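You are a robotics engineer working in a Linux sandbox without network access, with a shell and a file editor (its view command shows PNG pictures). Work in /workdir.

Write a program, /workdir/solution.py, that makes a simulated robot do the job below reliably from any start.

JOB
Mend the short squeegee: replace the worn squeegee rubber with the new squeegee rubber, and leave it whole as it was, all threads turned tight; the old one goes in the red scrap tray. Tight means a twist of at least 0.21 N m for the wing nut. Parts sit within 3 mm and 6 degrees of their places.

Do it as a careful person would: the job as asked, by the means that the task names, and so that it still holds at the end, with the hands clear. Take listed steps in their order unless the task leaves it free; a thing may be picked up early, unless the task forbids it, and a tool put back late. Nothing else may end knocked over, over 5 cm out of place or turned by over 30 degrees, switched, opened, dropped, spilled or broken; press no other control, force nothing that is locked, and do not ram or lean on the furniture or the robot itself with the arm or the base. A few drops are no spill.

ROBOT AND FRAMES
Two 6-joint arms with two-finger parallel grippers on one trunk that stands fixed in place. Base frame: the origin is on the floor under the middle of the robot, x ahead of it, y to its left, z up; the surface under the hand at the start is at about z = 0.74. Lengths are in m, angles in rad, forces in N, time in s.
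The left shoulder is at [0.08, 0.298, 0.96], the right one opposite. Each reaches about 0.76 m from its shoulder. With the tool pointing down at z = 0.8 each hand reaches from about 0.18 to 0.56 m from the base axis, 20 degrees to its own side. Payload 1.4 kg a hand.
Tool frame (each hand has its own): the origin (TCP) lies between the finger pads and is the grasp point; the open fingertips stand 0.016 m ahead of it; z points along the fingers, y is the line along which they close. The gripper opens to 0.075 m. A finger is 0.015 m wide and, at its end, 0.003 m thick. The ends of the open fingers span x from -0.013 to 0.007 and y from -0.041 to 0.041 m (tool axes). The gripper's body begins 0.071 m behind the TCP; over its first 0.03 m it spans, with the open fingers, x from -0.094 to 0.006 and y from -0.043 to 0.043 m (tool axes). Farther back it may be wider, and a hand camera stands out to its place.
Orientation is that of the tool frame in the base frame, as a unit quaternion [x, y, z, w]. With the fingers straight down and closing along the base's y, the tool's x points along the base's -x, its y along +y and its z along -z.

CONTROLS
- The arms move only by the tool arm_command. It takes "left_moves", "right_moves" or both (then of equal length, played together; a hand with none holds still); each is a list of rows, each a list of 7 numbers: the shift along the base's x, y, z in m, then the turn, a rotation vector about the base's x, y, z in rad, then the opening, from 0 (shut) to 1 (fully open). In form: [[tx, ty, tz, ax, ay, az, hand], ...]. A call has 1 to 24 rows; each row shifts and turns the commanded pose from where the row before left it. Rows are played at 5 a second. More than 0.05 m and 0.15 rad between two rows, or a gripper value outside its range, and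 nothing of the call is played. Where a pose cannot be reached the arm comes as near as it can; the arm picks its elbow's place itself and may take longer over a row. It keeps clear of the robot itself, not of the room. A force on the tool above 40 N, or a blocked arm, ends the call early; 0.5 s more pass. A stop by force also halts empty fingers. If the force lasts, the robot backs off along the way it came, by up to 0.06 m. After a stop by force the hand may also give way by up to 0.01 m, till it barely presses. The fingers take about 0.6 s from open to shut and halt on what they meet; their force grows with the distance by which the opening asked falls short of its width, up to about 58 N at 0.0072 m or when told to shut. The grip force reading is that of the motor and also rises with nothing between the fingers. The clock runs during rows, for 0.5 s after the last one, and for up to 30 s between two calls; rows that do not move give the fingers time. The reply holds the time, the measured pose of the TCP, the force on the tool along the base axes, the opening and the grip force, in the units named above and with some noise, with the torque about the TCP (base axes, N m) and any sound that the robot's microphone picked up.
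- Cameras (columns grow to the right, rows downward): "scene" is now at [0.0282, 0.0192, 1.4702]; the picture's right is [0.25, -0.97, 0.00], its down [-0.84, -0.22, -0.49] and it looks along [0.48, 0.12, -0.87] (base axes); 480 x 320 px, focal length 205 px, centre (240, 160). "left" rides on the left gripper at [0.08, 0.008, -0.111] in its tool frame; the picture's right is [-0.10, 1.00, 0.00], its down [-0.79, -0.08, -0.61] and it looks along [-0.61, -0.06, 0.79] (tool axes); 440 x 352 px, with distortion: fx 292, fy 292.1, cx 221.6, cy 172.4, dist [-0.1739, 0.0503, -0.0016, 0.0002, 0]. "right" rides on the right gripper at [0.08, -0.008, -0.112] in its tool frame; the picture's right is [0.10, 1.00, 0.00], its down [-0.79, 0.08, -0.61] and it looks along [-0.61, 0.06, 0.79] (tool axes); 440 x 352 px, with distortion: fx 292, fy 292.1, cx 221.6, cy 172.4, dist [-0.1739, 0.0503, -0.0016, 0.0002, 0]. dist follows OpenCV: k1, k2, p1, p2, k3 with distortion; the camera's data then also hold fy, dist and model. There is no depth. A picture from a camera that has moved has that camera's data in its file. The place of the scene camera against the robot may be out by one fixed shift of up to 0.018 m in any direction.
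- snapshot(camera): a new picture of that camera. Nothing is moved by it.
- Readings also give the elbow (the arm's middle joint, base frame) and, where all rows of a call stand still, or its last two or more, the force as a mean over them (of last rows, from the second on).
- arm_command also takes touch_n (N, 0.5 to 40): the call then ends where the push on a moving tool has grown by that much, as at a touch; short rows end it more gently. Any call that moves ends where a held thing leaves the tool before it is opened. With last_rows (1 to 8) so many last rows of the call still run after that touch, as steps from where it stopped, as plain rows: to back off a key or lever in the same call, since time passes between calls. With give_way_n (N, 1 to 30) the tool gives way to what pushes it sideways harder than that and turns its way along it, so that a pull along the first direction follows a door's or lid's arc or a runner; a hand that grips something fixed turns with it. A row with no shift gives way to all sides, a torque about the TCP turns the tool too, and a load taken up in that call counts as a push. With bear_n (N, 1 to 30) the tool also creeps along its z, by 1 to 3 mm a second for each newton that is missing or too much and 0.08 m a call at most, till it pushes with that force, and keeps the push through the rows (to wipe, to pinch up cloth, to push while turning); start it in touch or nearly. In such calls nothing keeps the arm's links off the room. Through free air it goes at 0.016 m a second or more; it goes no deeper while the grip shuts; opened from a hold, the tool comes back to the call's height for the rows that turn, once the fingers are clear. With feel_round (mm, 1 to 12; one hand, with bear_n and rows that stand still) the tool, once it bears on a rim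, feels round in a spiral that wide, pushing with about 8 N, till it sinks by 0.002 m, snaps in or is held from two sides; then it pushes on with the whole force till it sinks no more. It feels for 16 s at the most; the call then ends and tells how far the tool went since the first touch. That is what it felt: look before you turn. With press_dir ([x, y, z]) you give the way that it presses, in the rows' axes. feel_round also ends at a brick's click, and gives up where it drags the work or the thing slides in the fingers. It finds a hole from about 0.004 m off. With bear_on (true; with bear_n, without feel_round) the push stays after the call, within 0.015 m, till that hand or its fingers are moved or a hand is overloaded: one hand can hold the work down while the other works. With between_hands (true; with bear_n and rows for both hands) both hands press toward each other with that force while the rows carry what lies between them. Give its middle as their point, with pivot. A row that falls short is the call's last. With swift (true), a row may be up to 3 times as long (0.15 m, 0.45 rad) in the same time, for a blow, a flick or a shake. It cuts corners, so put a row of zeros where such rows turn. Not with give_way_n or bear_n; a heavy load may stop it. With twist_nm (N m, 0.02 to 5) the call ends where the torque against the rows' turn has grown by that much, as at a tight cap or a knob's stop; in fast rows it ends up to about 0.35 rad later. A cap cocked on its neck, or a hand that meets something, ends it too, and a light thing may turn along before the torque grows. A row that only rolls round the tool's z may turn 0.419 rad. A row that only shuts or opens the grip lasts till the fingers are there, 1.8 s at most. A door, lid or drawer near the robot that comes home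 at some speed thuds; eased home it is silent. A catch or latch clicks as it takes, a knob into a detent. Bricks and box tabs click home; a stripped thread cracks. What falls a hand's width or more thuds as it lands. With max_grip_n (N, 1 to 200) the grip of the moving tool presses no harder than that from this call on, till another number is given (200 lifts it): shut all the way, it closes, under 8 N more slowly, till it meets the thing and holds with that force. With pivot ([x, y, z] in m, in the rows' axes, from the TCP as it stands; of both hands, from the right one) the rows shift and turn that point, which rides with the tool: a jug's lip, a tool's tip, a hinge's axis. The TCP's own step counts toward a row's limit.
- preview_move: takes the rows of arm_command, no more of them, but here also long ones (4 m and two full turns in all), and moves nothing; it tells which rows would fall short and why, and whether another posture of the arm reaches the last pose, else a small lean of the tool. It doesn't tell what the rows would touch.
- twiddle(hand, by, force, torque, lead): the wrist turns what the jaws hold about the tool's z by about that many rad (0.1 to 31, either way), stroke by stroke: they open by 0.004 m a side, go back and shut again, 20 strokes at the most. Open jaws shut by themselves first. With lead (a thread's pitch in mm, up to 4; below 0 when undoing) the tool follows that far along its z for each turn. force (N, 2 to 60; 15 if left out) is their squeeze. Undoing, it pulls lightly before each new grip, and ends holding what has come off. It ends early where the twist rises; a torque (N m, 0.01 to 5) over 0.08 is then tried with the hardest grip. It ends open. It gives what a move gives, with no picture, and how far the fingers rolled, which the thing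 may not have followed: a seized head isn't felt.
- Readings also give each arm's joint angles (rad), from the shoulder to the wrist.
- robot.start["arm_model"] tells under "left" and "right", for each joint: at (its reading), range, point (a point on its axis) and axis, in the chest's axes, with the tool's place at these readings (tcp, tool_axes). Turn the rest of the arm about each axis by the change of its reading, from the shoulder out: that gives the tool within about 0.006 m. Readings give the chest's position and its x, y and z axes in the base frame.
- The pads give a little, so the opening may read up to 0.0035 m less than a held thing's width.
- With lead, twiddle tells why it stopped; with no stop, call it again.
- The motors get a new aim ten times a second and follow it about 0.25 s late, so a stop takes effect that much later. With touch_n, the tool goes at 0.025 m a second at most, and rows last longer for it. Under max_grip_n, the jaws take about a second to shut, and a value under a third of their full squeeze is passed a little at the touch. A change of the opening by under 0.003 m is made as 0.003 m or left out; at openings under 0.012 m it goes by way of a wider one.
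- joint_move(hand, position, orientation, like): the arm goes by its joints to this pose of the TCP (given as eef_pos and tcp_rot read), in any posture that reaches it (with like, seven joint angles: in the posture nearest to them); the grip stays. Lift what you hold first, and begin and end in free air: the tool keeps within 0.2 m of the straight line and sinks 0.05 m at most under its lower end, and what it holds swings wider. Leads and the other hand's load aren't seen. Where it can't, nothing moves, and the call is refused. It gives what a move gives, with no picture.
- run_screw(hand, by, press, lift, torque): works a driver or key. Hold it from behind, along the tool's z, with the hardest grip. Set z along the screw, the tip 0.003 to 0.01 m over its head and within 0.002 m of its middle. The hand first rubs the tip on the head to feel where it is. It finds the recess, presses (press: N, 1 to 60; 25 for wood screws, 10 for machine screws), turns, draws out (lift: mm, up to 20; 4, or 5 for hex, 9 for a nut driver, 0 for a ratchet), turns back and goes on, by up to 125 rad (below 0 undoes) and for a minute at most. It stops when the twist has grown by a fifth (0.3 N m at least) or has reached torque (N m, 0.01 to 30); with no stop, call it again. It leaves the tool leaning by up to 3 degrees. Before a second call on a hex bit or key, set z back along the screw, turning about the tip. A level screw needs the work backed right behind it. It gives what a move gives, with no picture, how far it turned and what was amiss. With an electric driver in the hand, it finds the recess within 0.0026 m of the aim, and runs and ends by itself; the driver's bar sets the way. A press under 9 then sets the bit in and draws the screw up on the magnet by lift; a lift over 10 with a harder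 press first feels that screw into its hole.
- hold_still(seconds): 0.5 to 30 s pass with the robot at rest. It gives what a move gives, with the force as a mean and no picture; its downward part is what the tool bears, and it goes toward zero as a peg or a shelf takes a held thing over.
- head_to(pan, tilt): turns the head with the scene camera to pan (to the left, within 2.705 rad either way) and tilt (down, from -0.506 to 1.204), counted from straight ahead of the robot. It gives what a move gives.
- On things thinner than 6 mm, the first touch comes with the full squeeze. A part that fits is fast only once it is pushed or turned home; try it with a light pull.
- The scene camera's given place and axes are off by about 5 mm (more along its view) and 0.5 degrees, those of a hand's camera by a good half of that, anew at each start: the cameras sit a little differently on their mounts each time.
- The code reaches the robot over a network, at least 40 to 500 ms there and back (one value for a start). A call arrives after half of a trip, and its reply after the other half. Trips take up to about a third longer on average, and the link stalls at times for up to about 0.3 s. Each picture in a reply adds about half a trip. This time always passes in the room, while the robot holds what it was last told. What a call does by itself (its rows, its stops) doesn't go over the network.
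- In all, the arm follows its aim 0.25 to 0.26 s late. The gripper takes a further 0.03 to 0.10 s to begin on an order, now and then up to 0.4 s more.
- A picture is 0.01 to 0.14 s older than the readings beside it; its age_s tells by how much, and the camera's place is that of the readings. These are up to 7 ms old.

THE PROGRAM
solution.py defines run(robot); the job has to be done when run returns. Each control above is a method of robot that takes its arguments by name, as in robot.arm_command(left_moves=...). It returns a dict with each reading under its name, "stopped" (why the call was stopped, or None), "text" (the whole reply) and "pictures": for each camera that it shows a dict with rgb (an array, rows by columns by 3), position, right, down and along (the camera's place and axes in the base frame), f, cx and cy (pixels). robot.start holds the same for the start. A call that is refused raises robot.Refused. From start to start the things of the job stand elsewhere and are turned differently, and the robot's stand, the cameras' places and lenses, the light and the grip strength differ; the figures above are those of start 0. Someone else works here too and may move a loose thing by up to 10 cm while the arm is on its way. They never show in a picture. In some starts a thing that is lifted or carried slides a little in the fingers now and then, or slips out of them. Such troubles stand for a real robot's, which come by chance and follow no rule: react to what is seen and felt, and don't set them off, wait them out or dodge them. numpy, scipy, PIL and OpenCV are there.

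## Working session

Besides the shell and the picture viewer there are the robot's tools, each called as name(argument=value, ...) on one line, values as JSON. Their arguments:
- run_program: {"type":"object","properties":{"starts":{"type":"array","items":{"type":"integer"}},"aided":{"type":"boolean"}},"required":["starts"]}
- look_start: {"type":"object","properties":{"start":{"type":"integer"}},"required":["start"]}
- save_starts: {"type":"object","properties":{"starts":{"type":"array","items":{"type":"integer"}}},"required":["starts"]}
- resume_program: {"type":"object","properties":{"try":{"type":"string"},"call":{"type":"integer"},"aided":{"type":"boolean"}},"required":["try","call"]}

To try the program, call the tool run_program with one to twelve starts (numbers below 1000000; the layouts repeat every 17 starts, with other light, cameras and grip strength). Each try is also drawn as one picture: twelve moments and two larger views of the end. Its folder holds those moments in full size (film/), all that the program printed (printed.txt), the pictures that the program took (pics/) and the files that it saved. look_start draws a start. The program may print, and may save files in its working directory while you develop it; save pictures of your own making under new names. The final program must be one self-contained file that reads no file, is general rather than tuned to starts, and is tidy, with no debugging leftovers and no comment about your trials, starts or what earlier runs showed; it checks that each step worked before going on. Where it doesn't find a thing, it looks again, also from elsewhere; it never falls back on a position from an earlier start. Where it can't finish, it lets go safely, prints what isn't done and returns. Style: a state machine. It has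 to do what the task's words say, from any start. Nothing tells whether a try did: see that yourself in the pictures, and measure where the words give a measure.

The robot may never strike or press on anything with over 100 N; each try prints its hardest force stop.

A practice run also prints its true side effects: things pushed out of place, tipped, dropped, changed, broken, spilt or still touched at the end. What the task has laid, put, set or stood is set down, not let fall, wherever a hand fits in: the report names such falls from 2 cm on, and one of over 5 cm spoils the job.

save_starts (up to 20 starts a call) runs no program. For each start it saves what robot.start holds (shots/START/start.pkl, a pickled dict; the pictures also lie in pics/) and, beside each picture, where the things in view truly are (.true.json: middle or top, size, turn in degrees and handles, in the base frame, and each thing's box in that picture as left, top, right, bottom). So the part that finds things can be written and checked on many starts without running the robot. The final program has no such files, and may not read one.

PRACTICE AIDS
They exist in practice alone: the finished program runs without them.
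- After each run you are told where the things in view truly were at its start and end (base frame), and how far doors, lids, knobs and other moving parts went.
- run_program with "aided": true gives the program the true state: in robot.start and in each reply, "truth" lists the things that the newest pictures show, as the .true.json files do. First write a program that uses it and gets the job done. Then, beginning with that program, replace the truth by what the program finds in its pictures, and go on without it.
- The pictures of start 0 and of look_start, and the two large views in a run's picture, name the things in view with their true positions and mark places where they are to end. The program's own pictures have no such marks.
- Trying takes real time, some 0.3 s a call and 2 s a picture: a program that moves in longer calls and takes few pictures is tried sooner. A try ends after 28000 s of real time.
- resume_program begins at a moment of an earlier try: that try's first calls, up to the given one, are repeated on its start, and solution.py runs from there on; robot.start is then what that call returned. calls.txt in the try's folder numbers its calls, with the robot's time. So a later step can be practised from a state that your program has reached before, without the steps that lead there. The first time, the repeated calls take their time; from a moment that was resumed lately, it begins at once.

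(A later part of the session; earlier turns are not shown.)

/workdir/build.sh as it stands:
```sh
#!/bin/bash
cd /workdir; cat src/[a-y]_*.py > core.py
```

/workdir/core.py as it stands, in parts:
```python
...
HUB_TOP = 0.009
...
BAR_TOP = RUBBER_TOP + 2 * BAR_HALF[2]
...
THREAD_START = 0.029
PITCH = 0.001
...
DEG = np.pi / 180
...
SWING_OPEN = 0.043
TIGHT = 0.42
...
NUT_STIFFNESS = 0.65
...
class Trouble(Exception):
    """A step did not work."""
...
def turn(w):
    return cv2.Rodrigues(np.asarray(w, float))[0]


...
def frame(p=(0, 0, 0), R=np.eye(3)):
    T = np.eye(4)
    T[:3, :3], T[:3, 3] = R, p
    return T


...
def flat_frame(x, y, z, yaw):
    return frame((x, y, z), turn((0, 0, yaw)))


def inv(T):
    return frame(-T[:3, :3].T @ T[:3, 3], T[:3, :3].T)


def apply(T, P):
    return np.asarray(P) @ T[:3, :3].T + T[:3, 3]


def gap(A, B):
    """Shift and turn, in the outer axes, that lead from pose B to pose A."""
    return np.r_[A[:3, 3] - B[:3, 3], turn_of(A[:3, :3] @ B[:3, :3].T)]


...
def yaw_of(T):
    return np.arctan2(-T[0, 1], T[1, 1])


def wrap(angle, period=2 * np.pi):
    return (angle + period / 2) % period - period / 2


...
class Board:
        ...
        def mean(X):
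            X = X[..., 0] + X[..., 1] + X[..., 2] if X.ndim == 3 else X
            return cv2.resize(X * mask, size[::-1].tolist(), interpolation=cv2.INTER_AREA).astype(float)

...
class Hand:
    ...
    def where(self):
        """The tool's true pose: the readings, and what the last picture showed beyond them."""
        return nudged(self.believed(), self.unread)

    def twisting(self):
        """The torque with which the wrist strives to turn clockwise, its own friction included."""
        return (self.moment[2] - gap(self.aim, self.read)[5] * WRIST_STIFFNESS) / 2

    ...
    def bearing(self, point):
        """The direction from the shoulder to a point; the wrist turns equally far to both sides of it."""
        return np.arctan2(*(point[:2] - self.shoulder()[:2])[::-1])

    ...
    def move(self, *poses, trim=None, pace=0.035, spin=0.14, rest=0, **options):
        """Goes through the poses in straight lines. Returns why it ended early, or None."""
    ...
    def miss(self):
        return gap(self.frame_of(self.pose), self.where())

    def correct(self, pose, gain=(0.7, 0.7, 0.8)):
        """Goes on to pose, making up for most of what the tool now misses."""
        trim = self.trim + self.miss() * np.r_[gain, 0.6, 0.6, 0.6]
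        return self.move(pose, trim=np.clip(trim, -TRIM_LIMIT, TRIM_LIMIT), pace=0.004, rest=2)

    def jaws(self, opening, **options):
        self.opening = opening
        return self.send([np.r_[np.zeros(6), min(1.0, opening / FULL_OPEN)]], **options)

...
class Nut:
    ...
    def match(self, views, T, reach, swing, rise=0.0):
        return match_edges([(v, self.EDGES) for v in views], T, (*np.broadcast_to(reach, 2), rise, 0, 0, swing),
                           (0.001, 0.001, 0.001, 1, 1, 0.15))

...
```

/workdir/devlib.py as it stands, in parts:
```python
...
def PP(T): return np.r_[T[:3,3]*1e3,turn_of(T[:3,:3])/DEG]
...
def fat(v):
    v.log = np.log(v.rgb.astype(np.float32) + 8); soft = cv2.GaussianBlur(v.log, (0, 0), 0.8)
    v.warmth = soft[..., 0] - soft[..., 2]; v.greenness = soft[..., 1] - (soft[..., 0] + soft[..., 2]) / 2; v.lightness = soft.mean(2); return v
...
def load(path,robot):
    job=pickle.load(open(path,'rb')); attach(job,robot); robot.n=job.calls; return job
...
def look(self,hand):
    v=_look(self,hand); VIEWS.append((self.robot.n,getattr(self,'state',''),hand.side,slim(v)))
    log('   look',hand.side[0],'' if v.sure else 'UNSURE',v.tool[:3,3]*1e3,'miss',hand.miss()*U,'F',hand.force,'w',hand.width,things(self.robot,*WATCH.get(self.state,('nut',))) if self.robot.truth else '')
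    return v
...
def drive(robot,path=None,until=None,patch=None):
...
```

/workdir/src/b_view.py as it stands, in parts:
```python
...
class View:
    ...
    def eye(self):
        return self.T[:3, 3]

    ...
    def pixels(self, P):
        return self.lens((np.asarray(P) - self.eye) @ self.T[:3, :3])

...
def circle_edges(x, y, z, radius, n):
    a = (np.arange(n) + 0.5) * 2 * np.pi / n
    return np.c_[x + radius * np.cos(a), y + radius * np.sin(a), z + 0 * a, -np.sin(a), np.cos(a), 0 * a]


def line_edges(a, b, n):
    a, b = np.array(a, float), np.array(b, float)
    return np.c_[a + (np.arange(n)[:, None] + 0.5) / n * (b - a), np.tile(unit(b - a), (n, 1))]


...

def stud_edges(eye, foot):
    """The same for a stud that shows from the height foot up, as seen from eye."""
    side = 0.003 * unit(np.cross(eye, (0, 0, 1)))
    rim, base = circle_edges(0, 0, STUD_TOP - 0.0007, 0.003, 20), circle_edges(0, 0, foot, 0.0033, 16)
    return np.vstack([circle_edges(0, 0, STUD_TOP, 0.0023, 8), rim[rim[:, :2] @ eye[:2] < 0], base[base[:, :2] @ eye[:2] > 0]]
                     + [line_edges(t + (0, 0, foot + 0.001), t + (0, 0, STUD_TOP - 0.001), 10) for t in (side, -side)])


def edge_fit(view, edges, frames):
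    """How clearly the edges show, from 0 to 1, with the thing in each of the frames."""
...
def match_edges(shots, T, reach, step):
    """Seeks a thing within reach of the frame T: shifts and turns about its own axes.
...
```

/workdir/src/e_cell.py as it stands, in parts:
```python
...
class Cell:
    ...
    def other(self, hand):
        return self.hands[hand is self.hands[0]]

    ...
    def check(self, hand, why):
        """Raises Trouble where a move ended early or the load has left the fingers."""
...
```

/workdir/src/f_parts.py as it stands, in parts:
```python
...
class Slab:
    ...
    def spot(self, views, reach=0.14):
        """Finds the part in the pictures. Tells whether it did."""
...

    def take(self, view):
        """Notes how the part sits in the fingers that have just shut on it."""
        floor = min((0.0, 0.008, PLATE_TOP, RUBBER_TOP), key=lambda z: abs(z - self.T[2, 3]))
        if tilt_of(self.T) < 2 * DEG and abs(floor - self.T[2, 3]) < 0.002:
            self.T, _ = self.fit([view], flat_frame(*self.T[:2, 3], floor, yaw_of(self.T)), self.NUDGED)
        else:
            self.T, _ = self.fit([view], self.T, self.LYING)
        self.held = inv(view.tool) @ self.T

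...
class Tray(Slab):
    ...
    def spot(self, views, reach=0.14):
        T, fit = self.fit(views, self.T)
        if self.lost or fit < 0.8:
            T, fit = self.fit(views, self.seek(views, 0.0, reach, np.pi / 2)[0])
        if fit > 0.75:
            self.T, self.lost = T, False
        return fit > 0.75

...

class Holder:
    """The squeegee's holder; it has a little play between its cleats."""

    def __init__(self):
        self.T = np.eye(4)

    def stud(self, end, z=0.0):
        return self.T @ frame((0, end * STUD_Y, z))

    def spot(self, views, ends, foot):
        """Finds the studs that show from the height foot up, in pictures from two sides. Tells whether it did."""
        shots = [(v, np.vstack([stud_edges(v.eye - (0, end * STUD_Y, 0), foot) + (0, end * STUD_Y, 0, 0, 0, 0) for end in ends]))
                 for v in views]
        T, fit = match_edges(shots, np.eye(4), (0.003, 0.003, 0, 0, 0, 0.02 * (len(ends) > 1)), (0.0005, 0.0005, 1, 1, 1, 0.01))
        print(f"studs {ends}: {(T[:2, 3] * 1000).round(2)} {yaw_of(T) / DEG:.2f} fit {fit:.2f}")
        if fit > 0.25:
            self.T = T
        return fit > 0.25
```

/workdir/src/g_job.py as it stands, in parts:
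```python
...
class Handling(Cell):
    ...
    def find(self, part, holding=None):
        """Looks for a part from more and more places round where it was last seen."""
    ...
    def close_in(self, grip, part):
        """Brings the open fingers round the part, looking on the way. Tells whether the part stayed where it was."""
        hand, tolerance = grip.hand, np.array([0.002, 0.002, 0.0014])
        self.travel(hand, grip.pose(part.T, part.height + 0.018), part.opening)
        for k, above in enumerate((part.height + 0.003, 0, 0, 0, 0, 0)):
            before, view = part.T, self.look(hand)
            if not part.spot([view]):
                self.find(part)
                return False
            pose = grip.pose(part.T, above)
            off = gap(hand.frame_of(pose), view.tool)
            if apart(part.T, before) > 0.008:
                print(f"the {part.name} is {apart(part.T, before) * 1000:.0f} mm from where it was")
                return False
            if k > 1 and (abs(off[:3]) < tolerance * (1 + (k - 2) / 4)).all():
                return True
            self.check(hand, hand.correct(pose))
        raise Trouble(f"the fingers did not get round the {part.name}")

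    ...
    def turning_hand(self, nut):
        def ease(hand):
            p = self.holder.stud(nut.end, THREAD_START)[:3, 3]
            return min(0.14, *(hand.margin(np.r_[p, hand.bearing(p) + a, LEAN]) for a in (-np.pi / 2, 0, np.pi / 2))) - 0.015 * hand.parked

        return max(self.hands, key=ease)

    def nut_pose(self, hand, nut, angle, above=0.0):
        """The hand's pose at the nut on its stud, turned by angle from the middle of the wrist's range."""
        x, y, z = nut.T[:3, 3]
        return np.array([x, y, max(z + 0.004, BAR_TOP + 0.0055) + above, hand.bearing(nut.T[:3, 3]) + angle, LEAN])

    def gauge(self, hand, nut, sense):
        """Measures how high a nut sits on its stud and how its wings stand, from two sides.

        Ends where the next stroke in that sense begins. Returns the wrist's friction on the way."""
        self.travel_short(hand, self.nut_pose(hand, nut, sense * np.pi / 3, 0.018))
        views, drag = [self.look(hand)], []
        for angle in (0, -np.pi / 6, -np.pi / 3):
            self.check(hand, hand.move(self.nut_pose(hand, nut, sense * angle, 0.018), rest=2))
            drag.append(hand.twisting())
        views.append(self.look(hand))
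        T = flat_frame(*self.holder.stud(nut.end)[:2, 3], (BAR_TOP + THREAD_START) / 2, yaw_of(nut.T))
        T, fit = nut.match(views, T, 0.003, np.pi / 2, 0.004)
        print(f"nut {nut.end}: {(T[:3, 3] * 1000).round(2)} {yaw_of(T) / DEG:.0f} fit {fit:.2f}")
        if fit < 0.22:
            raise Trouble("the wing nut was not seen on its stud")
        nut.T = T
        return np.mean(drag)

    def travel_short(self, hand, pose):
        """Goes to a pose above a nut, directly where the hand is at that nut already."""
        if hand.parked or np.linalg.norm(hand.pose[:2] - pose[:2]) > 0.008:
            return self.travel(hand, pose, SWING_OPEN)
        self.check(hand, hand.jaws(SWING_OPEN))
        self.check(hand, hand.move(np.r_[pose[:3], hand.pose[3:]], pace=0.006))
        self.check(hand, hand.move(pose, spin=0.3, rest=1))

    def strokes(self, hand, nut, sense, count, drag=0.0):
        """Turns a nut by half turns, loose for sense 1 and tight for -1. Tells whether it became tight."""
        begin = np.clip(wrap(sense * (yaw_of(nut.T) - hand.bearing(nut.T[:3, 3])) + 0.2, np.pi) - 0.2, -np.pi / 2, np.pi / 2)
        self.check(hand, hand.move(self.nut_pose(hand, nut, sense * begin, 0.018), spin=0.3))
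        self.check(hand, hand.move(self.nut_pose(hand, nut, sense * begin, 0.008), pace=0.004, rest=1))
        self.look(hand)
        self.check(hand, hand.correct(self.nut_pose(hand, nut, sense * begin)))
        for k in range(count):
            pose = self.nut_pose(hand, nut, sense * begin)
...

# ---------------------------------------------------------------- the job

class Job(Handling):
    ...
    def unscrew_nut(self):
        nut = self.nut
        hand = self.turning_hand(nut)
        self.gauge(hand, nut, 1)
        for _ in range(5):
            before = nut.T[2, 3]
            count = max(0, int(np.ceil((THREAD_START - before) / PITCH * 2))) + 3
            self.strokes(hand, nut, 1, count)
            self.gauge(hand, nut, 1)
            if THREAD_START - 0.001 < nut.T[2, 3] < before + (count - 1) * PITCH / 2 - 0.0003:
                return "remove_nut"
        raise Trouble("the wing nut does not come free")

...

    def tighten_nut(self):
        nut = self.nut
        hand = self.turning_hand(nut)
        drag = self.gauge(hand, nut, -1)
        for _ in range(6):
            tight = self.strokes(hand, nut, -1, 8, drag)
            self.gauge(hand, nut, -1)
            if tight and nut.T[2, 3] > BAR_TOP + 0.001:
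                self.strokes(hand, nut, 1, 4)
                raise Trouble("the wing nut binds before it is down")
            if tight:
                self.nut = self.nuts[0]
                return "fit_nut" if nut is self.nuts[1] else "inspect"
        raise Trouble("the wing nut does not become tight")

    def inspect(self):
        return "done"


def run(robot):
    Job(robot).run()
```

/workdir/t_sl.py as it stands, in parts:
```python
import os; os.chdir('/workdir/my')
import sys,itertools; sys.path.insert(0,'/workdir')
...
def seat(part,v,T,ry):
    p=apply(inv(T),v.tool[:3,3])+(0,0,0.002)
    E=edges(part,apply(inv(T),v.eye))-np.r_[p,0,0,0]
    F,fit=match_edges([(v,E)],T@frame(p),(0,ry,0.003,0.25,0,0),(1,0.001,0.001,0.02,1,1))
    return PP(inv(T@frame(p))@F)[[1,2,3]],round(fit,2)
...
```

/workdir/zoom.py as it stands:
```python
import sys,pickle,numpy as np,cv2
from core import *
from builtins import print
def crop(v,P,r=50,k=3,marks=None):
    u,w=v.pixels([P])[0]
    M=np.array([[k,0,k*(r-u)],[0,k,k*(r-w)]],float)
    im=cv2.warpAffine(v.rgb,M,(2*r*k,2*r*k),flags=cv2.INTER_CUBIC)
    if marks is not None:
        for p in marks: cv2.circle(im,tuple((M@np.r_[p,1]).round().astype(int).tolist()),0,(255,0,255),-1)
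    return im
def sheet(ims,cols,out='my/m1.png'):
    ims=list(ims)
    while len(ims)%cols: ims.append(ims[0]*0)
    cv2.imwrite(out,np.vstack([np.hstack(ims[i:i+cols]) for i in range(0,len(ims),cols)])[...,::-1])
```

View /workdir/runs/018_start0/film.png

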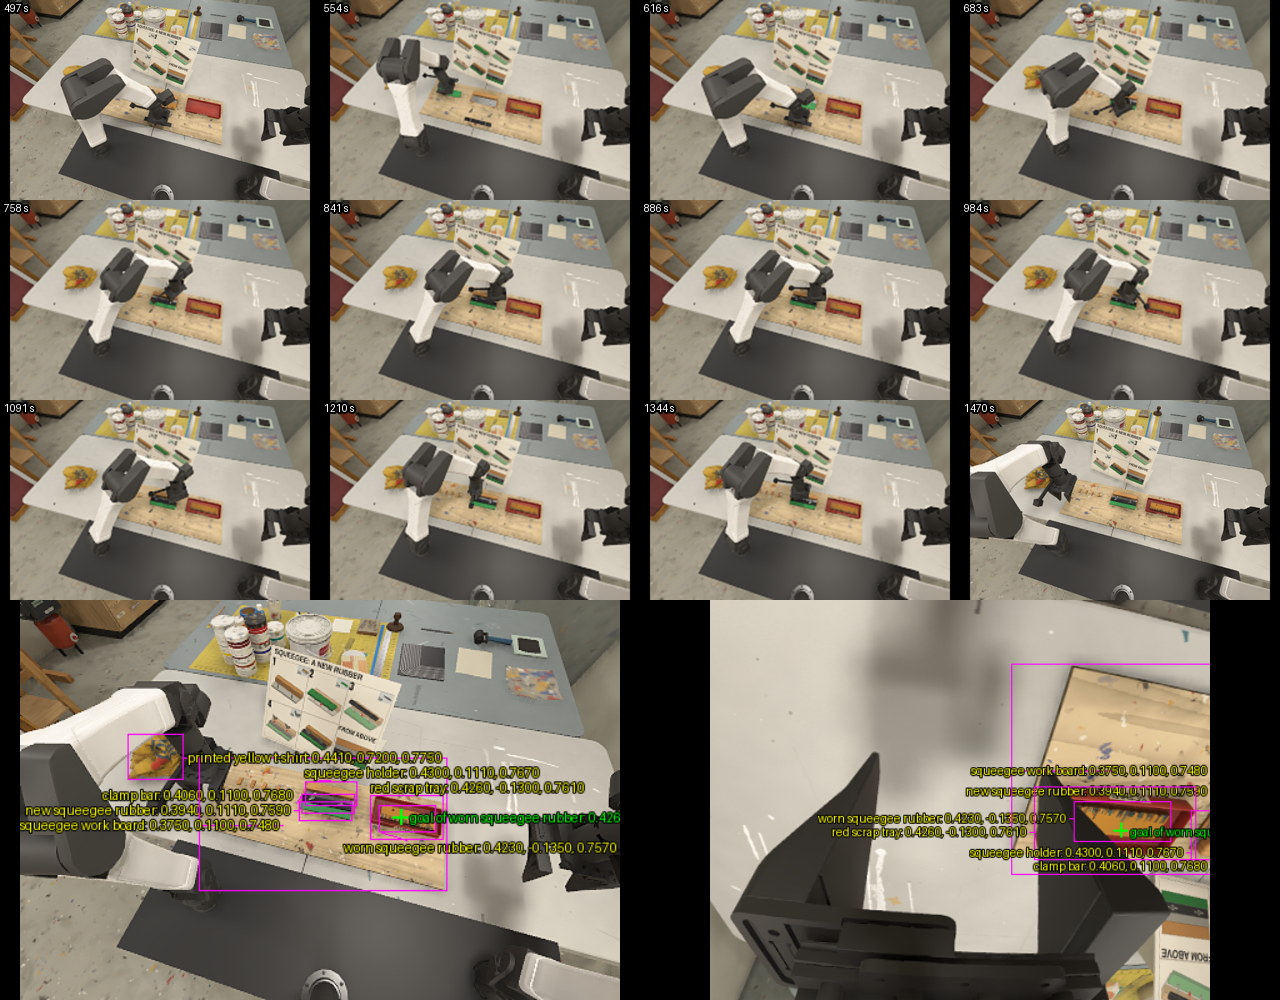

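```bash
cd /workdir && sed -n 1,22p runs/018_start0/dev.txt | cut -c1-230; cat > t_nf.py <<'E'
import os; os.chdir('/workdir/my')
import sys,itertools; sys.path.insert(0,'/workdir')
from devlib import *
from zoom import *
V=pickle.load(open('/workdir/runs/018_start0/views.pkl','rb'))
W={n:fat(v) for n,s,side,v in V if 420<n<500}
job=pickle.load(open('/workdir/runs/018_start0/s_460.pkl','rb')); nut=job.nuts[1]
ims=[]
for n,v in W.items():
    if 425<n<460:
        g=v.tool@nut.held; T,fit=nut.match([v],g,(0.004,0.001),0.15)
        print(n,PP(inv(g)@T),round(fit,2), edge_fit(v,nut.EDGES,g[None]))
        ims.append(crop(v,apply(g,(0,0,0.008)),45,4,v.pixels(apply(g,nut.EDGES[:,:3]))))
sheet(ims,4,'/workdir/my/m1.png')
E
python t_nf.py
```

```text
[410] === STATE fit_nut -1 clock 0 pics 0 real 0
[413]    look l  [ -4.76 -46.35  76.82] miss [ 4.76  1.35 -6.82  1.13 -1.03 -0.1 ] F [-5.6  4.8  0.2] w 0.0748 [('wing nut', [329, 169, 758], -25, 0), ('wing nut', [329, 51, 758], 138, 0)]
[415]    look l  [ -1.98 -44.22  75.31] miss [ 1.98 -0.78 -5.31 -1.47  0.03 -1.9 ] F [-2.2  1.3  1.2] w 0.0748 [('wing nut', [329, 51, 758], 138, 0)]
[415] studs (-1,): [-0.36 -0.2 ] -0.00 fit 0.57
[418]    look l  [-84.87 -60.18  45.69] miss [ 8.19  1.29 -5.69 -0.25 -1.46 -0.38] F [-1.3  0.6  1.6] w 0.0304 [('wing nut', [329, 169, 758], -25, 0), ('wing nut', [318, 125, 758], 130, 0)]
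[421]    look l  [-81.86 -60.35 101.6 ] miss [ 5.18  1.46 -1.6  -0.44 -1.58 -1.03] F [-0.5 -1.2 -2.3] w 0.075 [('wing nut', [318, 125, 758], 130, 0)]
[423]    look l  [ -84.88 -100.2   104.35] miss [ 4.88  0.2  -4.35 -0.03 -0.99 -1.32] F [-4.1  4.9 -0.1] w 0.075 []
[425]    look l  [-89.28   0.53 103.83] miss [ 9.28 -0.53 -3.83 -0.3  -1.71 -0.7 ] F [ 2.  -2.2 -1.5] w 0.075 [('wing nut', [329, 169, 758], -25, 0), ('wing nut', [318, 125, 758], 130, 0)]
[428]    look l  [-93.13  16.6   46.86] miss [ 5.88 -1.67 -6.86 -1.04 -0.93 -0.99] F [-0.5  0.4  2.4] w 0.0304 [('wing nut', [329, 169, 758], -25, 0), ('wing nut', [318, 125, 758], 130, 0)]
[430]    look l  [-89.04  13.88  26.81] miss [ 1.77  1.14 -1.81 -0.53 -0.43 -0.85] F [-0.26 -0.28  2.6 ] w 0.0304 [('wing nut', [329, 169, 758], -25, 0), ('wing nut', [318, 125, 758], 130, 0)]
[432]    look l  [-88.42  16.22   2.56] miss [ 1.44 -1.48  0.44 -0.41 -0.67 -0.32] F [-0.85 -0.36  3.76] w 0.0303 [('wing nut', [329, 169, 758], -25, 0), ('wing nut', [318, 125, 758], 130, 0)]
[434]    look l  [-86.3   17.4    2.44] miss [-0.68 -2.66  0.56 -0.43 -0.3  -0.26] F [ 0.9  -1.05  5.24] w 0.0117 [('wing nut', [329, 169, 758], -25, 0), ('wing nut', [320, 126, 759], 130, 0)]
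[446]    look l  [ -4.2  -47.08  55.85] miss [ 6.38  0.38 -6.41 -0.05 -1.9  -0.32] F [ 1.67 -0.81  0.51] w 0.0117 [('wing nut', [402, 62, 811], 146, 2)]
[449]    look l  [-78.8  -63.17  34.1 ] miss [ 6.1   1.31 -6.65 -0.47 -1.71 -0.35] F [-1.2  1.6  1.6] w 0.0117 [('wing nut', [329, 169, 758], -25, 0), ('wing nut', [328, 46, 790], 137, 2)]
[459]    look l  [-75.91 -63.47  18.01] miss [ 3.16  1.76 -3.84  0.34  0.36  0.29] F [ 3.7 -2.5 -2.6] w 0.0226 [('wing nut', [329, 169, 758], -25, 0), ('wing nut', [334, 48, 758], 137, 0)]
[459] put the wing nuts back: the wing nut did not go onto the studs and was set down
[460] === STATE fit_nut -1 clock 722.2 pics 13 real 88
[463]    look l  [ -0.62 -44.06  70.67] miss [ 0.62 -0.94 -0.67  0.04 -0.34  0.81] F [-4.9  4.2  0.4] w 0.0747 [('wing nut', [334, 48, 758], 137, 0)]
[465]    look l  [  2.15 -40.24  69.48] miss [-2.15 -4.76  0.52 -0.9   0.59 -0.86] F [-2.9  2.6 -1.4] w 0.0747 [('wing nut', [334, 48, 758], 137, 0)]
[465] studs (-1,): [-0.2  -0.39] -0.00 fit 0.59
[468]    look l  [-73.18 -62.02  41.87] miss [ 1.72 -0.99 -1.87 -0.66 -0.35  0.54] F [0.6 1.  2.5] w 0.03 [('wing nut', [334, 48, 758], 137, 0)]
[470]    look l  [-72.16 -62.31  26.49] miss [ 0.61 -0.72 -1.49 -0.48  0.04 -0.64] F [-0.09  0.23  2.34] w 0.03 [('wing nut', [334, 48, 758], 137, 0)]
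428 [ 1.96  2.01  0.   -0.    0.   -4.01] 0.07 [0.02]
430 [-3.58 -1.33  0.   -0.    0.   -5.9 ] 0.1 [0.02]
432 [ 4.52  0.31 -0.    0.   -0.    1.24] 0.31 [0.2]
434 [-2.91 -0.03  0.   -0.    0.   -0.45] 0.3 [0.27]
446 [-3.65 -0.    0.    0.    0.    0.  ] 0.28 [0.17]
449 [ 4.6   0.29 -0.    0.   -0.    1.19] 0.34 [0.16]
459 [ 1.85 -1.03 -0.   -0.    0.   -8.47] 0.11 [-0.01]
```

View /workdir/my/m1.png

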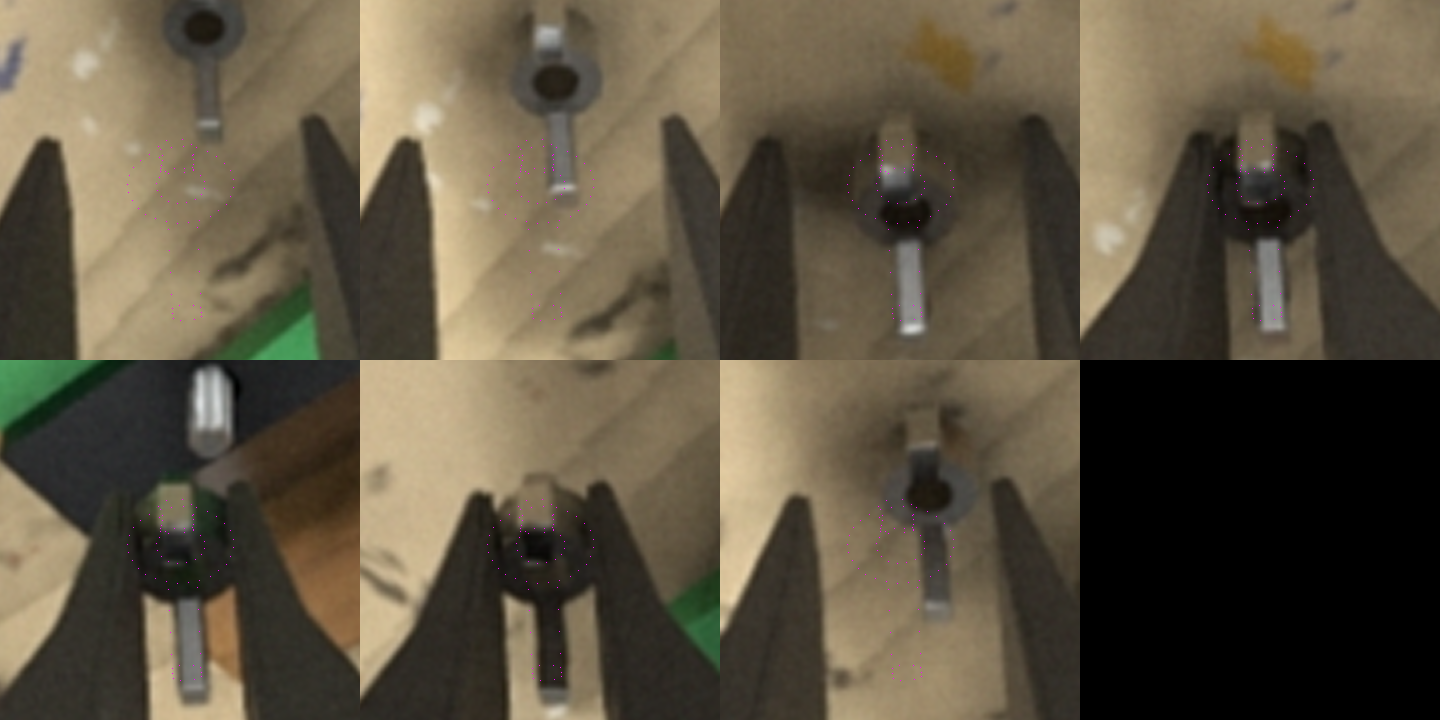

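```bash
cd /workdir && cat > t_nf.py <<'E'
import os; os.chdir('/workdir/my')
import sys,itertools; sys.path.insert(0,'/workdir')
from devlib import *
from zoom import *
V=pickle.load(open('/workdir/runs/018_start0/views.pkl','rb'))
W={n:fat(v) for n,s,side,v in V}
print(list(W))
job=pickle.load(open('/workdir/runs/018_start0/s_460.pkl','rb')); nut=job.nuts[1]
T,fit=nut.match([W[428],W[430]],flat_frame(-0.087,0.015,0,130*DEG),0.003,0.3); print(PP(T),fit)
held=inv(W[432].tool)@T; held[1,3]=0
ims=[]
for n in (432,434,446,449):
    v=W[n]; g=v.tool@held if n>432 else T
    print(n,np.array([edge_fit(v,nut.EDGES,(g@frame((x*0.001,0,0)))[None])[0] for x in range(-8,9)]))
    im=crop(v,apply(g,(0,0,0.011)),42,8); im=(255*(im/255.)**0.6).astype(np.uint8)
    u,w=v.pixels([apply(g,(0,0,0.011))])[0]
    for p in v.pixels(apply(g,nut.EDGES[:,:3])): cv2.circle(im,tuple(((p-(u,w)+42)*8).round().astype(int).tolist()),2,(255,0,255),-1)
    ims.append(im[:,130:540])
sheet(ims,4,'/workdir/my/m1.png')
E
python t_nf.py
```

```text
[413, 415, 418, 421, 423, 425, 428, 430, 432, 434, 446, 449, 459, 463, 465, 468, 470, 472, 474, 476, 478, 480, 492, 494, 496, 498, 508, 512, 515, 620, 624, 627, 701, 705, 708, 710, 713, 715, 717, 719, 731, 733, 735, 737, 747, 751, 754, 859, 863, 866, 935, 939]
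[-87.07  14.82   0.     0.     0.   130.  ] 0.39987572431564333
432 [-0.07 -0.07  0.    0.02  0.01  0.09  0.16  0.27  0.29  0.28  0.2   0.15  0.18  0.18  0.16  0.17  0.13]
434 [-0.08 -0.09 -0.03  0.   -0.01 -0.    0.07  0.17  0.22  0.21  0.16  0.19  0.21  0.23  0.18  0.17  0.17]
446 [-0.02 -0.06 -0.    0.04  0.06  0.08  0.11  0.19  0.23  0.25  0.19  0.15  0.14  0.14  0.13  0.19  0.22]
449 [-0.03 -0.06 -0.02  0.06  0.15  0.1   0.08  0.18  0.33  0.29  0.16  0.15  0.15  0.18  0.15  0.14  0.12]
```

View /workdir/my/m1.png

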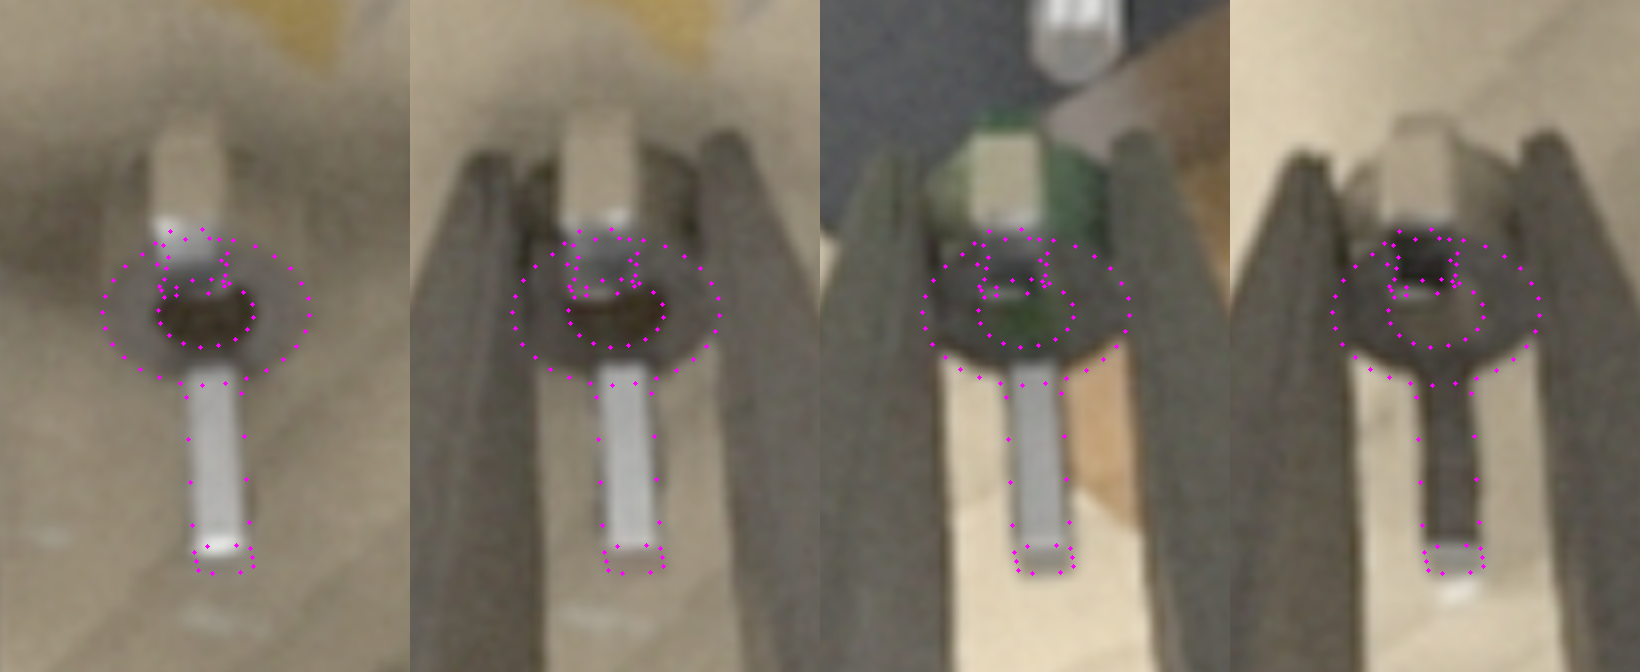

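```bash
cd /workdir && cat > ed.py <<'E'
def sub(f,a,b):
    f='/workdir/'+f; s=open(f).read(); assert s.count(a)==1,(f,a,s.count(a)); open(f,'w').write(s.replace(a,b))
def between(f,a,b,new):
    f='/workdir/'+f; s=open(f).read(); assert s.count(a)==1,(f,a,s.count(a)); i=s.index(a); j=s.index(b,i) if b else len(s); open(f,'w').write(s[:i]+new+s[j:])
E
python - <<'E'
from ed import *
sub('src/b_view.py','def stud_edges(','''def held_nut_edges(near):
    """Those edges of a nut between the fingers that run across its wings; near is the camera's side of it along x."""
    top, bottom = circle_edges(0, 0, HUB_TOP, 0.0065, 48), circle_edges(0, 0, 0, 0.0065, 48)
    beside = (abs(top[:, 1]) > 0.002) & (abs(top[:, 1]) < 0.0055)
    return np.vstack([top[beside], bottom[beside & (bottom[:, 0] * near > 0)]]
                     + [line_edges((-near * x, -0.0015, z), (-near * x, 0.0015, z), 5) for x, z in ((0.0112, 0.0187), (0.0152, 0.0177))])


def stud_edges(''')
between('src/f_parts.py','''    def take(self, view):
        self.T, _ = self.match''','class Holder','''    def seat(self, view, reach, swing=0.0):
        """The nut's frame between the fingers, sought within reach and swing of where it was taken, and its fit."""
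        T = view.tool @ self.held
        edges = held_nut_edges(np.sign(apply(inv(T), view.eye)[0]))
        return match_edges([(view, edges)], T, (reach, 0, 0, 0, swing, 0), (reach / 8, 1, 1, 1, 0.05, 1))

    def take(self, view):
        self.held = inv(view.tool) @ self.T
        self.held[1, 3] = 0
        print("take", (gap(self.seat(view, 0.0007)[0], view.tool @ self.held) * 1000).round(2), self.seat(view, 0.0007)[1])
        self.T = self.seat(view, 0.0007)[0]
        self.held = inv(view.tool) @ self.T

    def follow(self, view):
        """Tells whether the nut still sits in the fingers as it was taken."""
        self.T = view.tool @ self.held
        T, fit = self.seat(view, 0.005, 0.4)
        print(f"follow nut {(gap(T, self.T) * np.repeat([1000, 1 / DEG], 3)).round(1)} {self.seat(view, 0.0007)[1]:.2f} {fit:.2f}")
        return self.seat(view, 0.0007)[1] > fit - 0.15


''')
sub('src/g_job.py','''        for k, above in enumerate((part.height + 0.003, 0, 0, 0, 0, 0)):
            before, view = part.T, self.look(hand)
            if not part.spot([view]):
                self.find(part)
                return False
''','''        earlier = []
        for k, above in enumerate((part.height + 0.003, 0, 0, 0, 0, 0)):
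            before, view = part.T, self.look(hand)
            if not part.spot(earlier + [view]):
                self.find(part)
                return False
            if k < 2 and isinstance(part, Nut):
                earlier = [view]
''')
between('src/g_job.py','    def gauge(self','    def travel_short','''    def gauge(self, hand, nut):
        """Measures how high a nut sits on its stud and how its wings stand, from two sides.

        Returns the wrist's own friction in turning clockwise from the one to the other."""
        self.travel_short(hand, self.nut_pose(hand, nut, np.pi / 3, 0.018))
        views, drag = [self.look(hand)], []
        for angle in (0, -np.pi / 6, -np.pi / 3):
            self.check(hand, hand.move(self.nut_pose(hand, nut, angle, 0.018), rest=2))
            drag.append(hand.twisting())
        views.append(self.look(hand))
        T = flat_frame(*self.holder.stud(nut.end)[:2, 3], (BAR_TOP + THREAD_START) / 2, yaw_of(nut.T))
        T, fit = nut.match(views, T, 0.003, np.pi / 2, 0.004)
        print(f"nut {nut.end}: {(T[:3, 3] * 1000).round(2)} {yaw_of(T) / DEG:.0f} fit {fit:.2f} drag {np.round(drag, 2)}")
        if fit < 0.22:
            raise Trouble("the wing nut was not seen on its stud")
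        nut.T = T
        return np.mean(drag)

''')
between('src/g_job.py','    def strokes(self','# ---------------------------------------------------------------- the job','''    def strokes(self, hand, nut, sense, count):
        """Grips a nut by its hub count times over, and yields each time the angle by which the wrist can turn it.

        The sense is 1 for undoing and -1 for doing up."""
        begin = np.clip(wrap(sense * (yaw_of(nut.T) - hand.bearing(nut.T[:3, 3])) + 0.2, np.pi) - 0.2, -np.pi / 2, np.pi / 2)
        self.check(hand, hand.move(self.nut_pose(hand, nut, sense * begin, 0.018), spin=0.3))
        self.check(hand, hand.move(self.nut_pose(hand, nut, sense * begin, 0.008), pace=0.004, rest=1))
        self.look(hand)
        self.check(hand, hand.correct(self.nut_pose(hand, nut, sense * begin)))
        trim = hand.trim
        for k in range(count):
            pose = self.nut_pose(hand, nut, sense * begin)
            if k:
                self.check(hand, hand.jaws(SWING_OPEN))
                self.check(hand, hand.move(pose, trim=trim, spin=0.35, rest=1))
            first = hand.miss()[:3]
            for _ in range(4):
                if (abs(hand.miss()[:3]) < (0.0018, 0.0018, 0.0013)).all():
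                    break
                self.check(hand, hand.correct(pose))
            trim = hand.trim
            print("stroke", k, (first * 1000).round(1), (hand.miss()[:3] * 1000).round(1), _, end=" ")
            self.check(hand, hand.jaws(0))
            if not -0.0035 < hand.width - nut.width < 0.0015:
                raise Trouble("the grip missed the hub of the wing nut")
            yield np.pi / 2 - begin
            print("w", hand.width, "F", hand.force, "tw %.2f" % hand.twisting())
            begin = -np.pi / 2

    def swing(self, hand, nut, angle, **options):
        """Turns the gripped nut about its stud, and follows its thread. Returns why it ended early, or None."""
        arm, climb = hand.where()[:3, 3] - nut.T[:3, 3], angle * PITCH / (2 * np.pi)
        poses = [hand.pose + np.r_[(turn((0, 0, s * angle)) - np.eye(3)) @ arm + (0, 0, s * climb * (1 if angle > 0 else 2)), s * angle, 0]
                 for s in np.linspace(0, 1, int(abs(angle) / 0.7) + 2)[1:]]
        why = hand.move(*poses, **options)
        nut.T = flat_frame(*nut.T[:2, 3], np.clip(nut.T[2, 3] + climb, BAR_TOP, THREAD_START), hand.pose[3])
        return why

    def undo(self, hand, nut, count):
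        for angle in self.strokes(hand, nut, 1, count):
            self.check(hand, self.swing(hand, nut, angle, spin=0.33, rest=1))

    def run_down(self, hand, nut, count):
        """Does a nut up briskly by half turns. Tells whether it ran freely."""
        return not any(self.swing(hand, nut, -angle, spin=0.3, rest=1, twist_nm=TIGHT * 0.8) for angle in self.strokes(hand, nut, -1, count))

    def tighten(self, hand, nut, drag):
        """Does a nut up in steps that grow shorter as the twist rises. Tells whether it became tight."""
        spare = TIGHT / 4
        for left in self.strokes(hand, nut, -1, 5):
            while left > 1e-6:
                step = min(left, np.clip(0.9 * spare / NUT_STIFFNESS + 2 * DEG, 4 * DEG, 35 * DEG))
                self.check(hand, self.swing(hand, nut, -step, rest=2))
                left, spare = left - step, min(TIGHT + drag - hand.twisting(), spare + 0.12)
                print("%.0f:%.2f" % (step / DEG, hand.twisting() - drag), end=" ")
                if spare < 0:
                    print("tight")
                    return True
        return False


''')
sub('src/g_job.py','''        self.gauge(hand, nut, 1)
        for _ in range(5):''','''        self.gauge(hand, nut)
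        for _ in range(5):''')
sub('src/g_job.py','''            self.strokes(hand, nut, 1, count)
            self.gauge(hand, nut, 1)
''','''            self.undo(hand, nut, count)
            self.gauge(hand, nut)
''')
between('src/g_job.py','    def tighten_nut(self','def run(robot)','''    def tighten_nut(self):
        nut = self.nut
        hand = self.turning_hand(nut)
        drag = self.gauge(hand, nut)
        for _ in range(6):
            free = int((nut.T[2, 3] - BAR_TOP - 0.0007) / PITCH * 2)
            stiff = not self.run_down(hand, nut, free) if free > 1 else self.tighten(hand, nut, drag)
            drag = self.gauge(hand, nut)
            if stiff and nut.T[2, 3] > BAR_TOP + 0.0012:
                self.undo(hand, nut, 4)
                raise Trouble("the wing nut binds before it is down")
            if stiff and free <= 1:
                self.nut = self.nuts[0]
                return "fit_nut" if nut is self.nuts[1] else "inspect"
        raise Trouble("the wing nut does not become tight")

    def inspect(self):
        nut = self.nuts[1]
        hand = self.turning_hand(nut)
        self.tighten(hand, nut, self.gauge(hand, nut))
        self.gauge(hand, nut)
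        return "done"


''')
E
./build.sh; cat > solution.py <<'E'
import sys; sys.path.insert(0,'/workdir')
from devlib import *
def run(robot): drive(robot)
E
python -c "import core"
```

```text
(no output)
```

run_program(starts=[9,5,1,3], aided=true)

```text
start 9: the program ran to its end; ended at 577 s after 385 calls; force stops 0; side effects: none; picture: runs/019_start9/film.png
truly, at the start (base frame, m): new squeegee rubber middle [0.519, 0.295, 0.761], turned -90.0 degrees; clamp bar middle [0.505, 0.06, 0.768], turned -90.0 degrees; wing nut middle [0.505, 0.105, 0.781], turned -90.0 degrees; wing nut middle [0.505, 0.015, 0.781], turned -90.0 degrees; worn squeegee rubber middle [0.493, 0.06, 0.759], turned -90.0 degrees; red scrap tray top [0.525, -0.18, 0.753], turned -90.0 degrees; squeegee work board middle [0.475, 0.06, 0.748], turned -90.0 degrees; squeegee holder middle [0.529, 0.06, 0.767], turned -90.0 degrees; red scrap tray middle [0.525, -0.18, 0.761], turned -90.0 degrees; squeegee leaflet middle [0.742, 0.109, 0.873], turned -94.0 degrees
truly, at the end (base frame, m): new squeegee rubber middle [0.519, 0.295, 0.761], turned -90.0 degrees; clamp bar middle [0.507, 0.059, 0.769], turned -90.0 degrees; wing nut middle [0.43, 0.12, 0.758], turned 156.0 degrees; wing nut middle [0.527, 0.03, 0.766], turned -93.0 degrees; worn squeegee rubber middle [0.496, 0.059, 0.759], turned -89.0 degrees; red scrap tray top [0.525, -0.18, 0.753], turned -90.0 degrees; red scrap tray middle [0.525, -0.18, 0.761], turned -90.0 degrees; squeegee work board middle [0.475, 0.06, 0.748], turned -90.0 degrees
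given_up {('unscrew_nut', 1): 1, ('unscrew_nut', -1): 6}

start 5: the program ran to its end; ended at 1232 s after 715 calls; force stops 0; side effects: none; picture: runs/019_start5/film.png
truly, at the start (base frame, m): new squeegee rubber middle [0.469, 0.145, 0.761], turned -90.0 degrees; clamp bar middle [0.455, -0.09, 0.768], turned -90.0 degrees; wing nut middle [0.455, -0.045, 0.781], turned -90.0 degrees; wing nut middle [0.455, -0.135, 0.781], turned -90.0 degrees; worn squeegee rubber middle [0.443, -0.09, 0.759], turned -90.0 degrees; red scrap tray top [0.475, -0.33, 0.753], turned -90.0 degrees; red scrap tray middle [0.475, -0.33, 0.761], turned -90.0 degrees; squeegee work board middle [0.425, -0.09, 0.748], turned -90.0 degrees; squeegee holder middle [0.479, -0.09, 0.767], turned -90.0 degrees
truly, at the end (base frame, m): new squeegee rubber middle [0.444, -0.089, 0.759], turned -90.0 degrees; clamp bar middle [0.456, -0.089, 0.768], turned -91.0 degrees; wing nut middle [0.455, -0.044, 0.781], turned -167.0 degrees; wing nut middle [0.455, -0.134, 0.781], turned 176.0 degrees; worn squeegee rubber middle [0.473, -0.331, 0.757], turned -90.0 degrees; red scrap tray top [0.475, -0.33, 0.753], turned -90.0 degrees; red scrap tray middle [0.475, -0.33, 0.761], turned -90.0 degrees; printed yellow t-shirt middle [0.491, 0.52, 0.775], its own corners (two of the hem, then the upper outer ends) [[0.572, 0.515, 0.742], [0.496, 0.497, 0.741], [0.475, 0.618, 0.741], [0.552, 0.447, 0.743]], the middle of its top edge [0.399, 0.573, 0.742], 17% lying open; squeegee work board middle [0.425, -0.09, 0.748], turned -90.0 degrees; squeegee holder middle [0.479, -0.09, 0.767], turned -90.0 degrees
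done {}

start 1: the program ran to its end; ended at 220 s after 144 calls; force stops 0; side effects: squeegee holder was pushed out of place; picture: runs/019_start1/film.png
truly, at the start (base frame, m): new squeegee rubber middle [0.369, 0.295, 0.761], turned -90.0 degrees; clamp bar middle [0.355, 0.06, 0.768], turned -90.0 degrees; wing nut middle [0.355, 0.105, 0.781], turned -90.0 degrees; wing nut middle [0.355, 0.015, 0.781], turned -90.0 degrees; worn squeegee rubber middle [0.343, 0.06, 0.759], turned -90.0 degrees; red scrap tray top [0.375, -0.18, 0.753], turned -90.0 degrees; squeegee work board middle [0.325, 0.06, 0.748], turned -90.0 degrees; squeegee holder middle [0.379, 0.06, 0.767], turned -90.0 degrees; red scrap tray middle [0.375, -0.18, 0.761], turned -90.0 degrees; squeegee leaflet middle [0.632, 0.076, 0.873], turned -97.0 degrees
truly, at the end (base frame, m): new squeegee rubber middle [0.369, 0.295, 0.761], turned -90.0 degrees; clamp bar middle [0.429, 0.132, 0.773], turned 23.0 degrees; wing nut middle [0.387, 0.115, 0.793], turned 107.0 degrees; wing nut middle [0.47, 0.15, 0.785], turned 23.0 degrees; worn squeegee rubber middle [0.433, 0.12, 0.765], turned 23.0 degrees; red scrap tray top [0.375, -0.18, 0.753], turned -90.0 degrees; red scrap tray middle [0.375, -0.18, 0.761], turned -90.0 degrees; squeegee holder middle [0.419, 0.154, 0.771], turned 23.0 degrees; squeegee work board middle [0.325, 0.06, 0.748], turned -90.0 degrees; printed yellow t-shirt middle [0.391, 0.67, 0.775], its own corners (two of the hem, then the upper outer ends) [[0.471, 0.666, 0.742], [0.396, 0.647, 0.741], [0.374, 0.768, 0.741], [0.452, 0.597, 0.743]], the middle of its top edge [0.299, 0.723, 0.742], 17% lying open
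given_up {('unscrew_nut', 1): 6}

start 3: the program ran to its end; ended at 1138 s after 774 calls; force stops 0; side effects: none; picture: runs/019_start3/film.png
truly, at the start (base frame, m): new squeegee rubber middle [0.469, 0.245, 0.761], turned -90.0 degrees; clamp bar middle [0.455, 0.01, 0.768], turned -90.0 degrees; wing nut middle [0.455, 0.055, 0.781], turned -90.0 degrees; wing nut middle [0.455, -0.035, 0.781], turned -90.0 degrees; worn squeegee rubber middle [0.443, 0.01, 0.759], turned -90.0 degrees; red scrap tray top [0.475, -0.23, 0.753], turned -90.0 degrees; squeegee work board middle [0.425, 0.01, 0.748], turned -90.0 degrees; red scrap tray middle [0.475, -0.23, 0.761], turned -90.0 degrees; squeegee holder middle [0.479, 0.01, 0.767], turned -90.0 degrees; squeegee leaflet middle [0.732, 0.023, 0.873], turned -84.0 degrees
truly, at the end (base frame, m): new squeegee rubber middle [0.444, 0.01, 0.759], turned -90.0 degrees; clamp bar middle [0.455, 0.011, 0.768], turned -91.0 degrees; wing nut middle [0.455, 0.055, 0.781], turned 23.0 degrees; wing nut middle [0.455, -0.035, 0.781], turned 115.0 degrees; worn squeegee rubber middle [0.474, -0.233, 0.757], turned -88.0 degrees; red scrap tray top [0.475, -0.23, 0.753], turned -90.0 degrees; red scrap tray middle [0.475, -0.23, 0.761], turned -90.0 degrees; printed yellow t-shirt middle [0.491, 0.62, 0.775], its own corners (two of the hem, then the upper outer ends) [[0.572, 0.615, 0.742], [0.496, 0.597, 0.741], [0.475, 0.718, 0.741], [0.552, 0.547, 0.743]], the middle of its top edge [0.399, 0.673, 0.742], 17% lying open
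done {}
```

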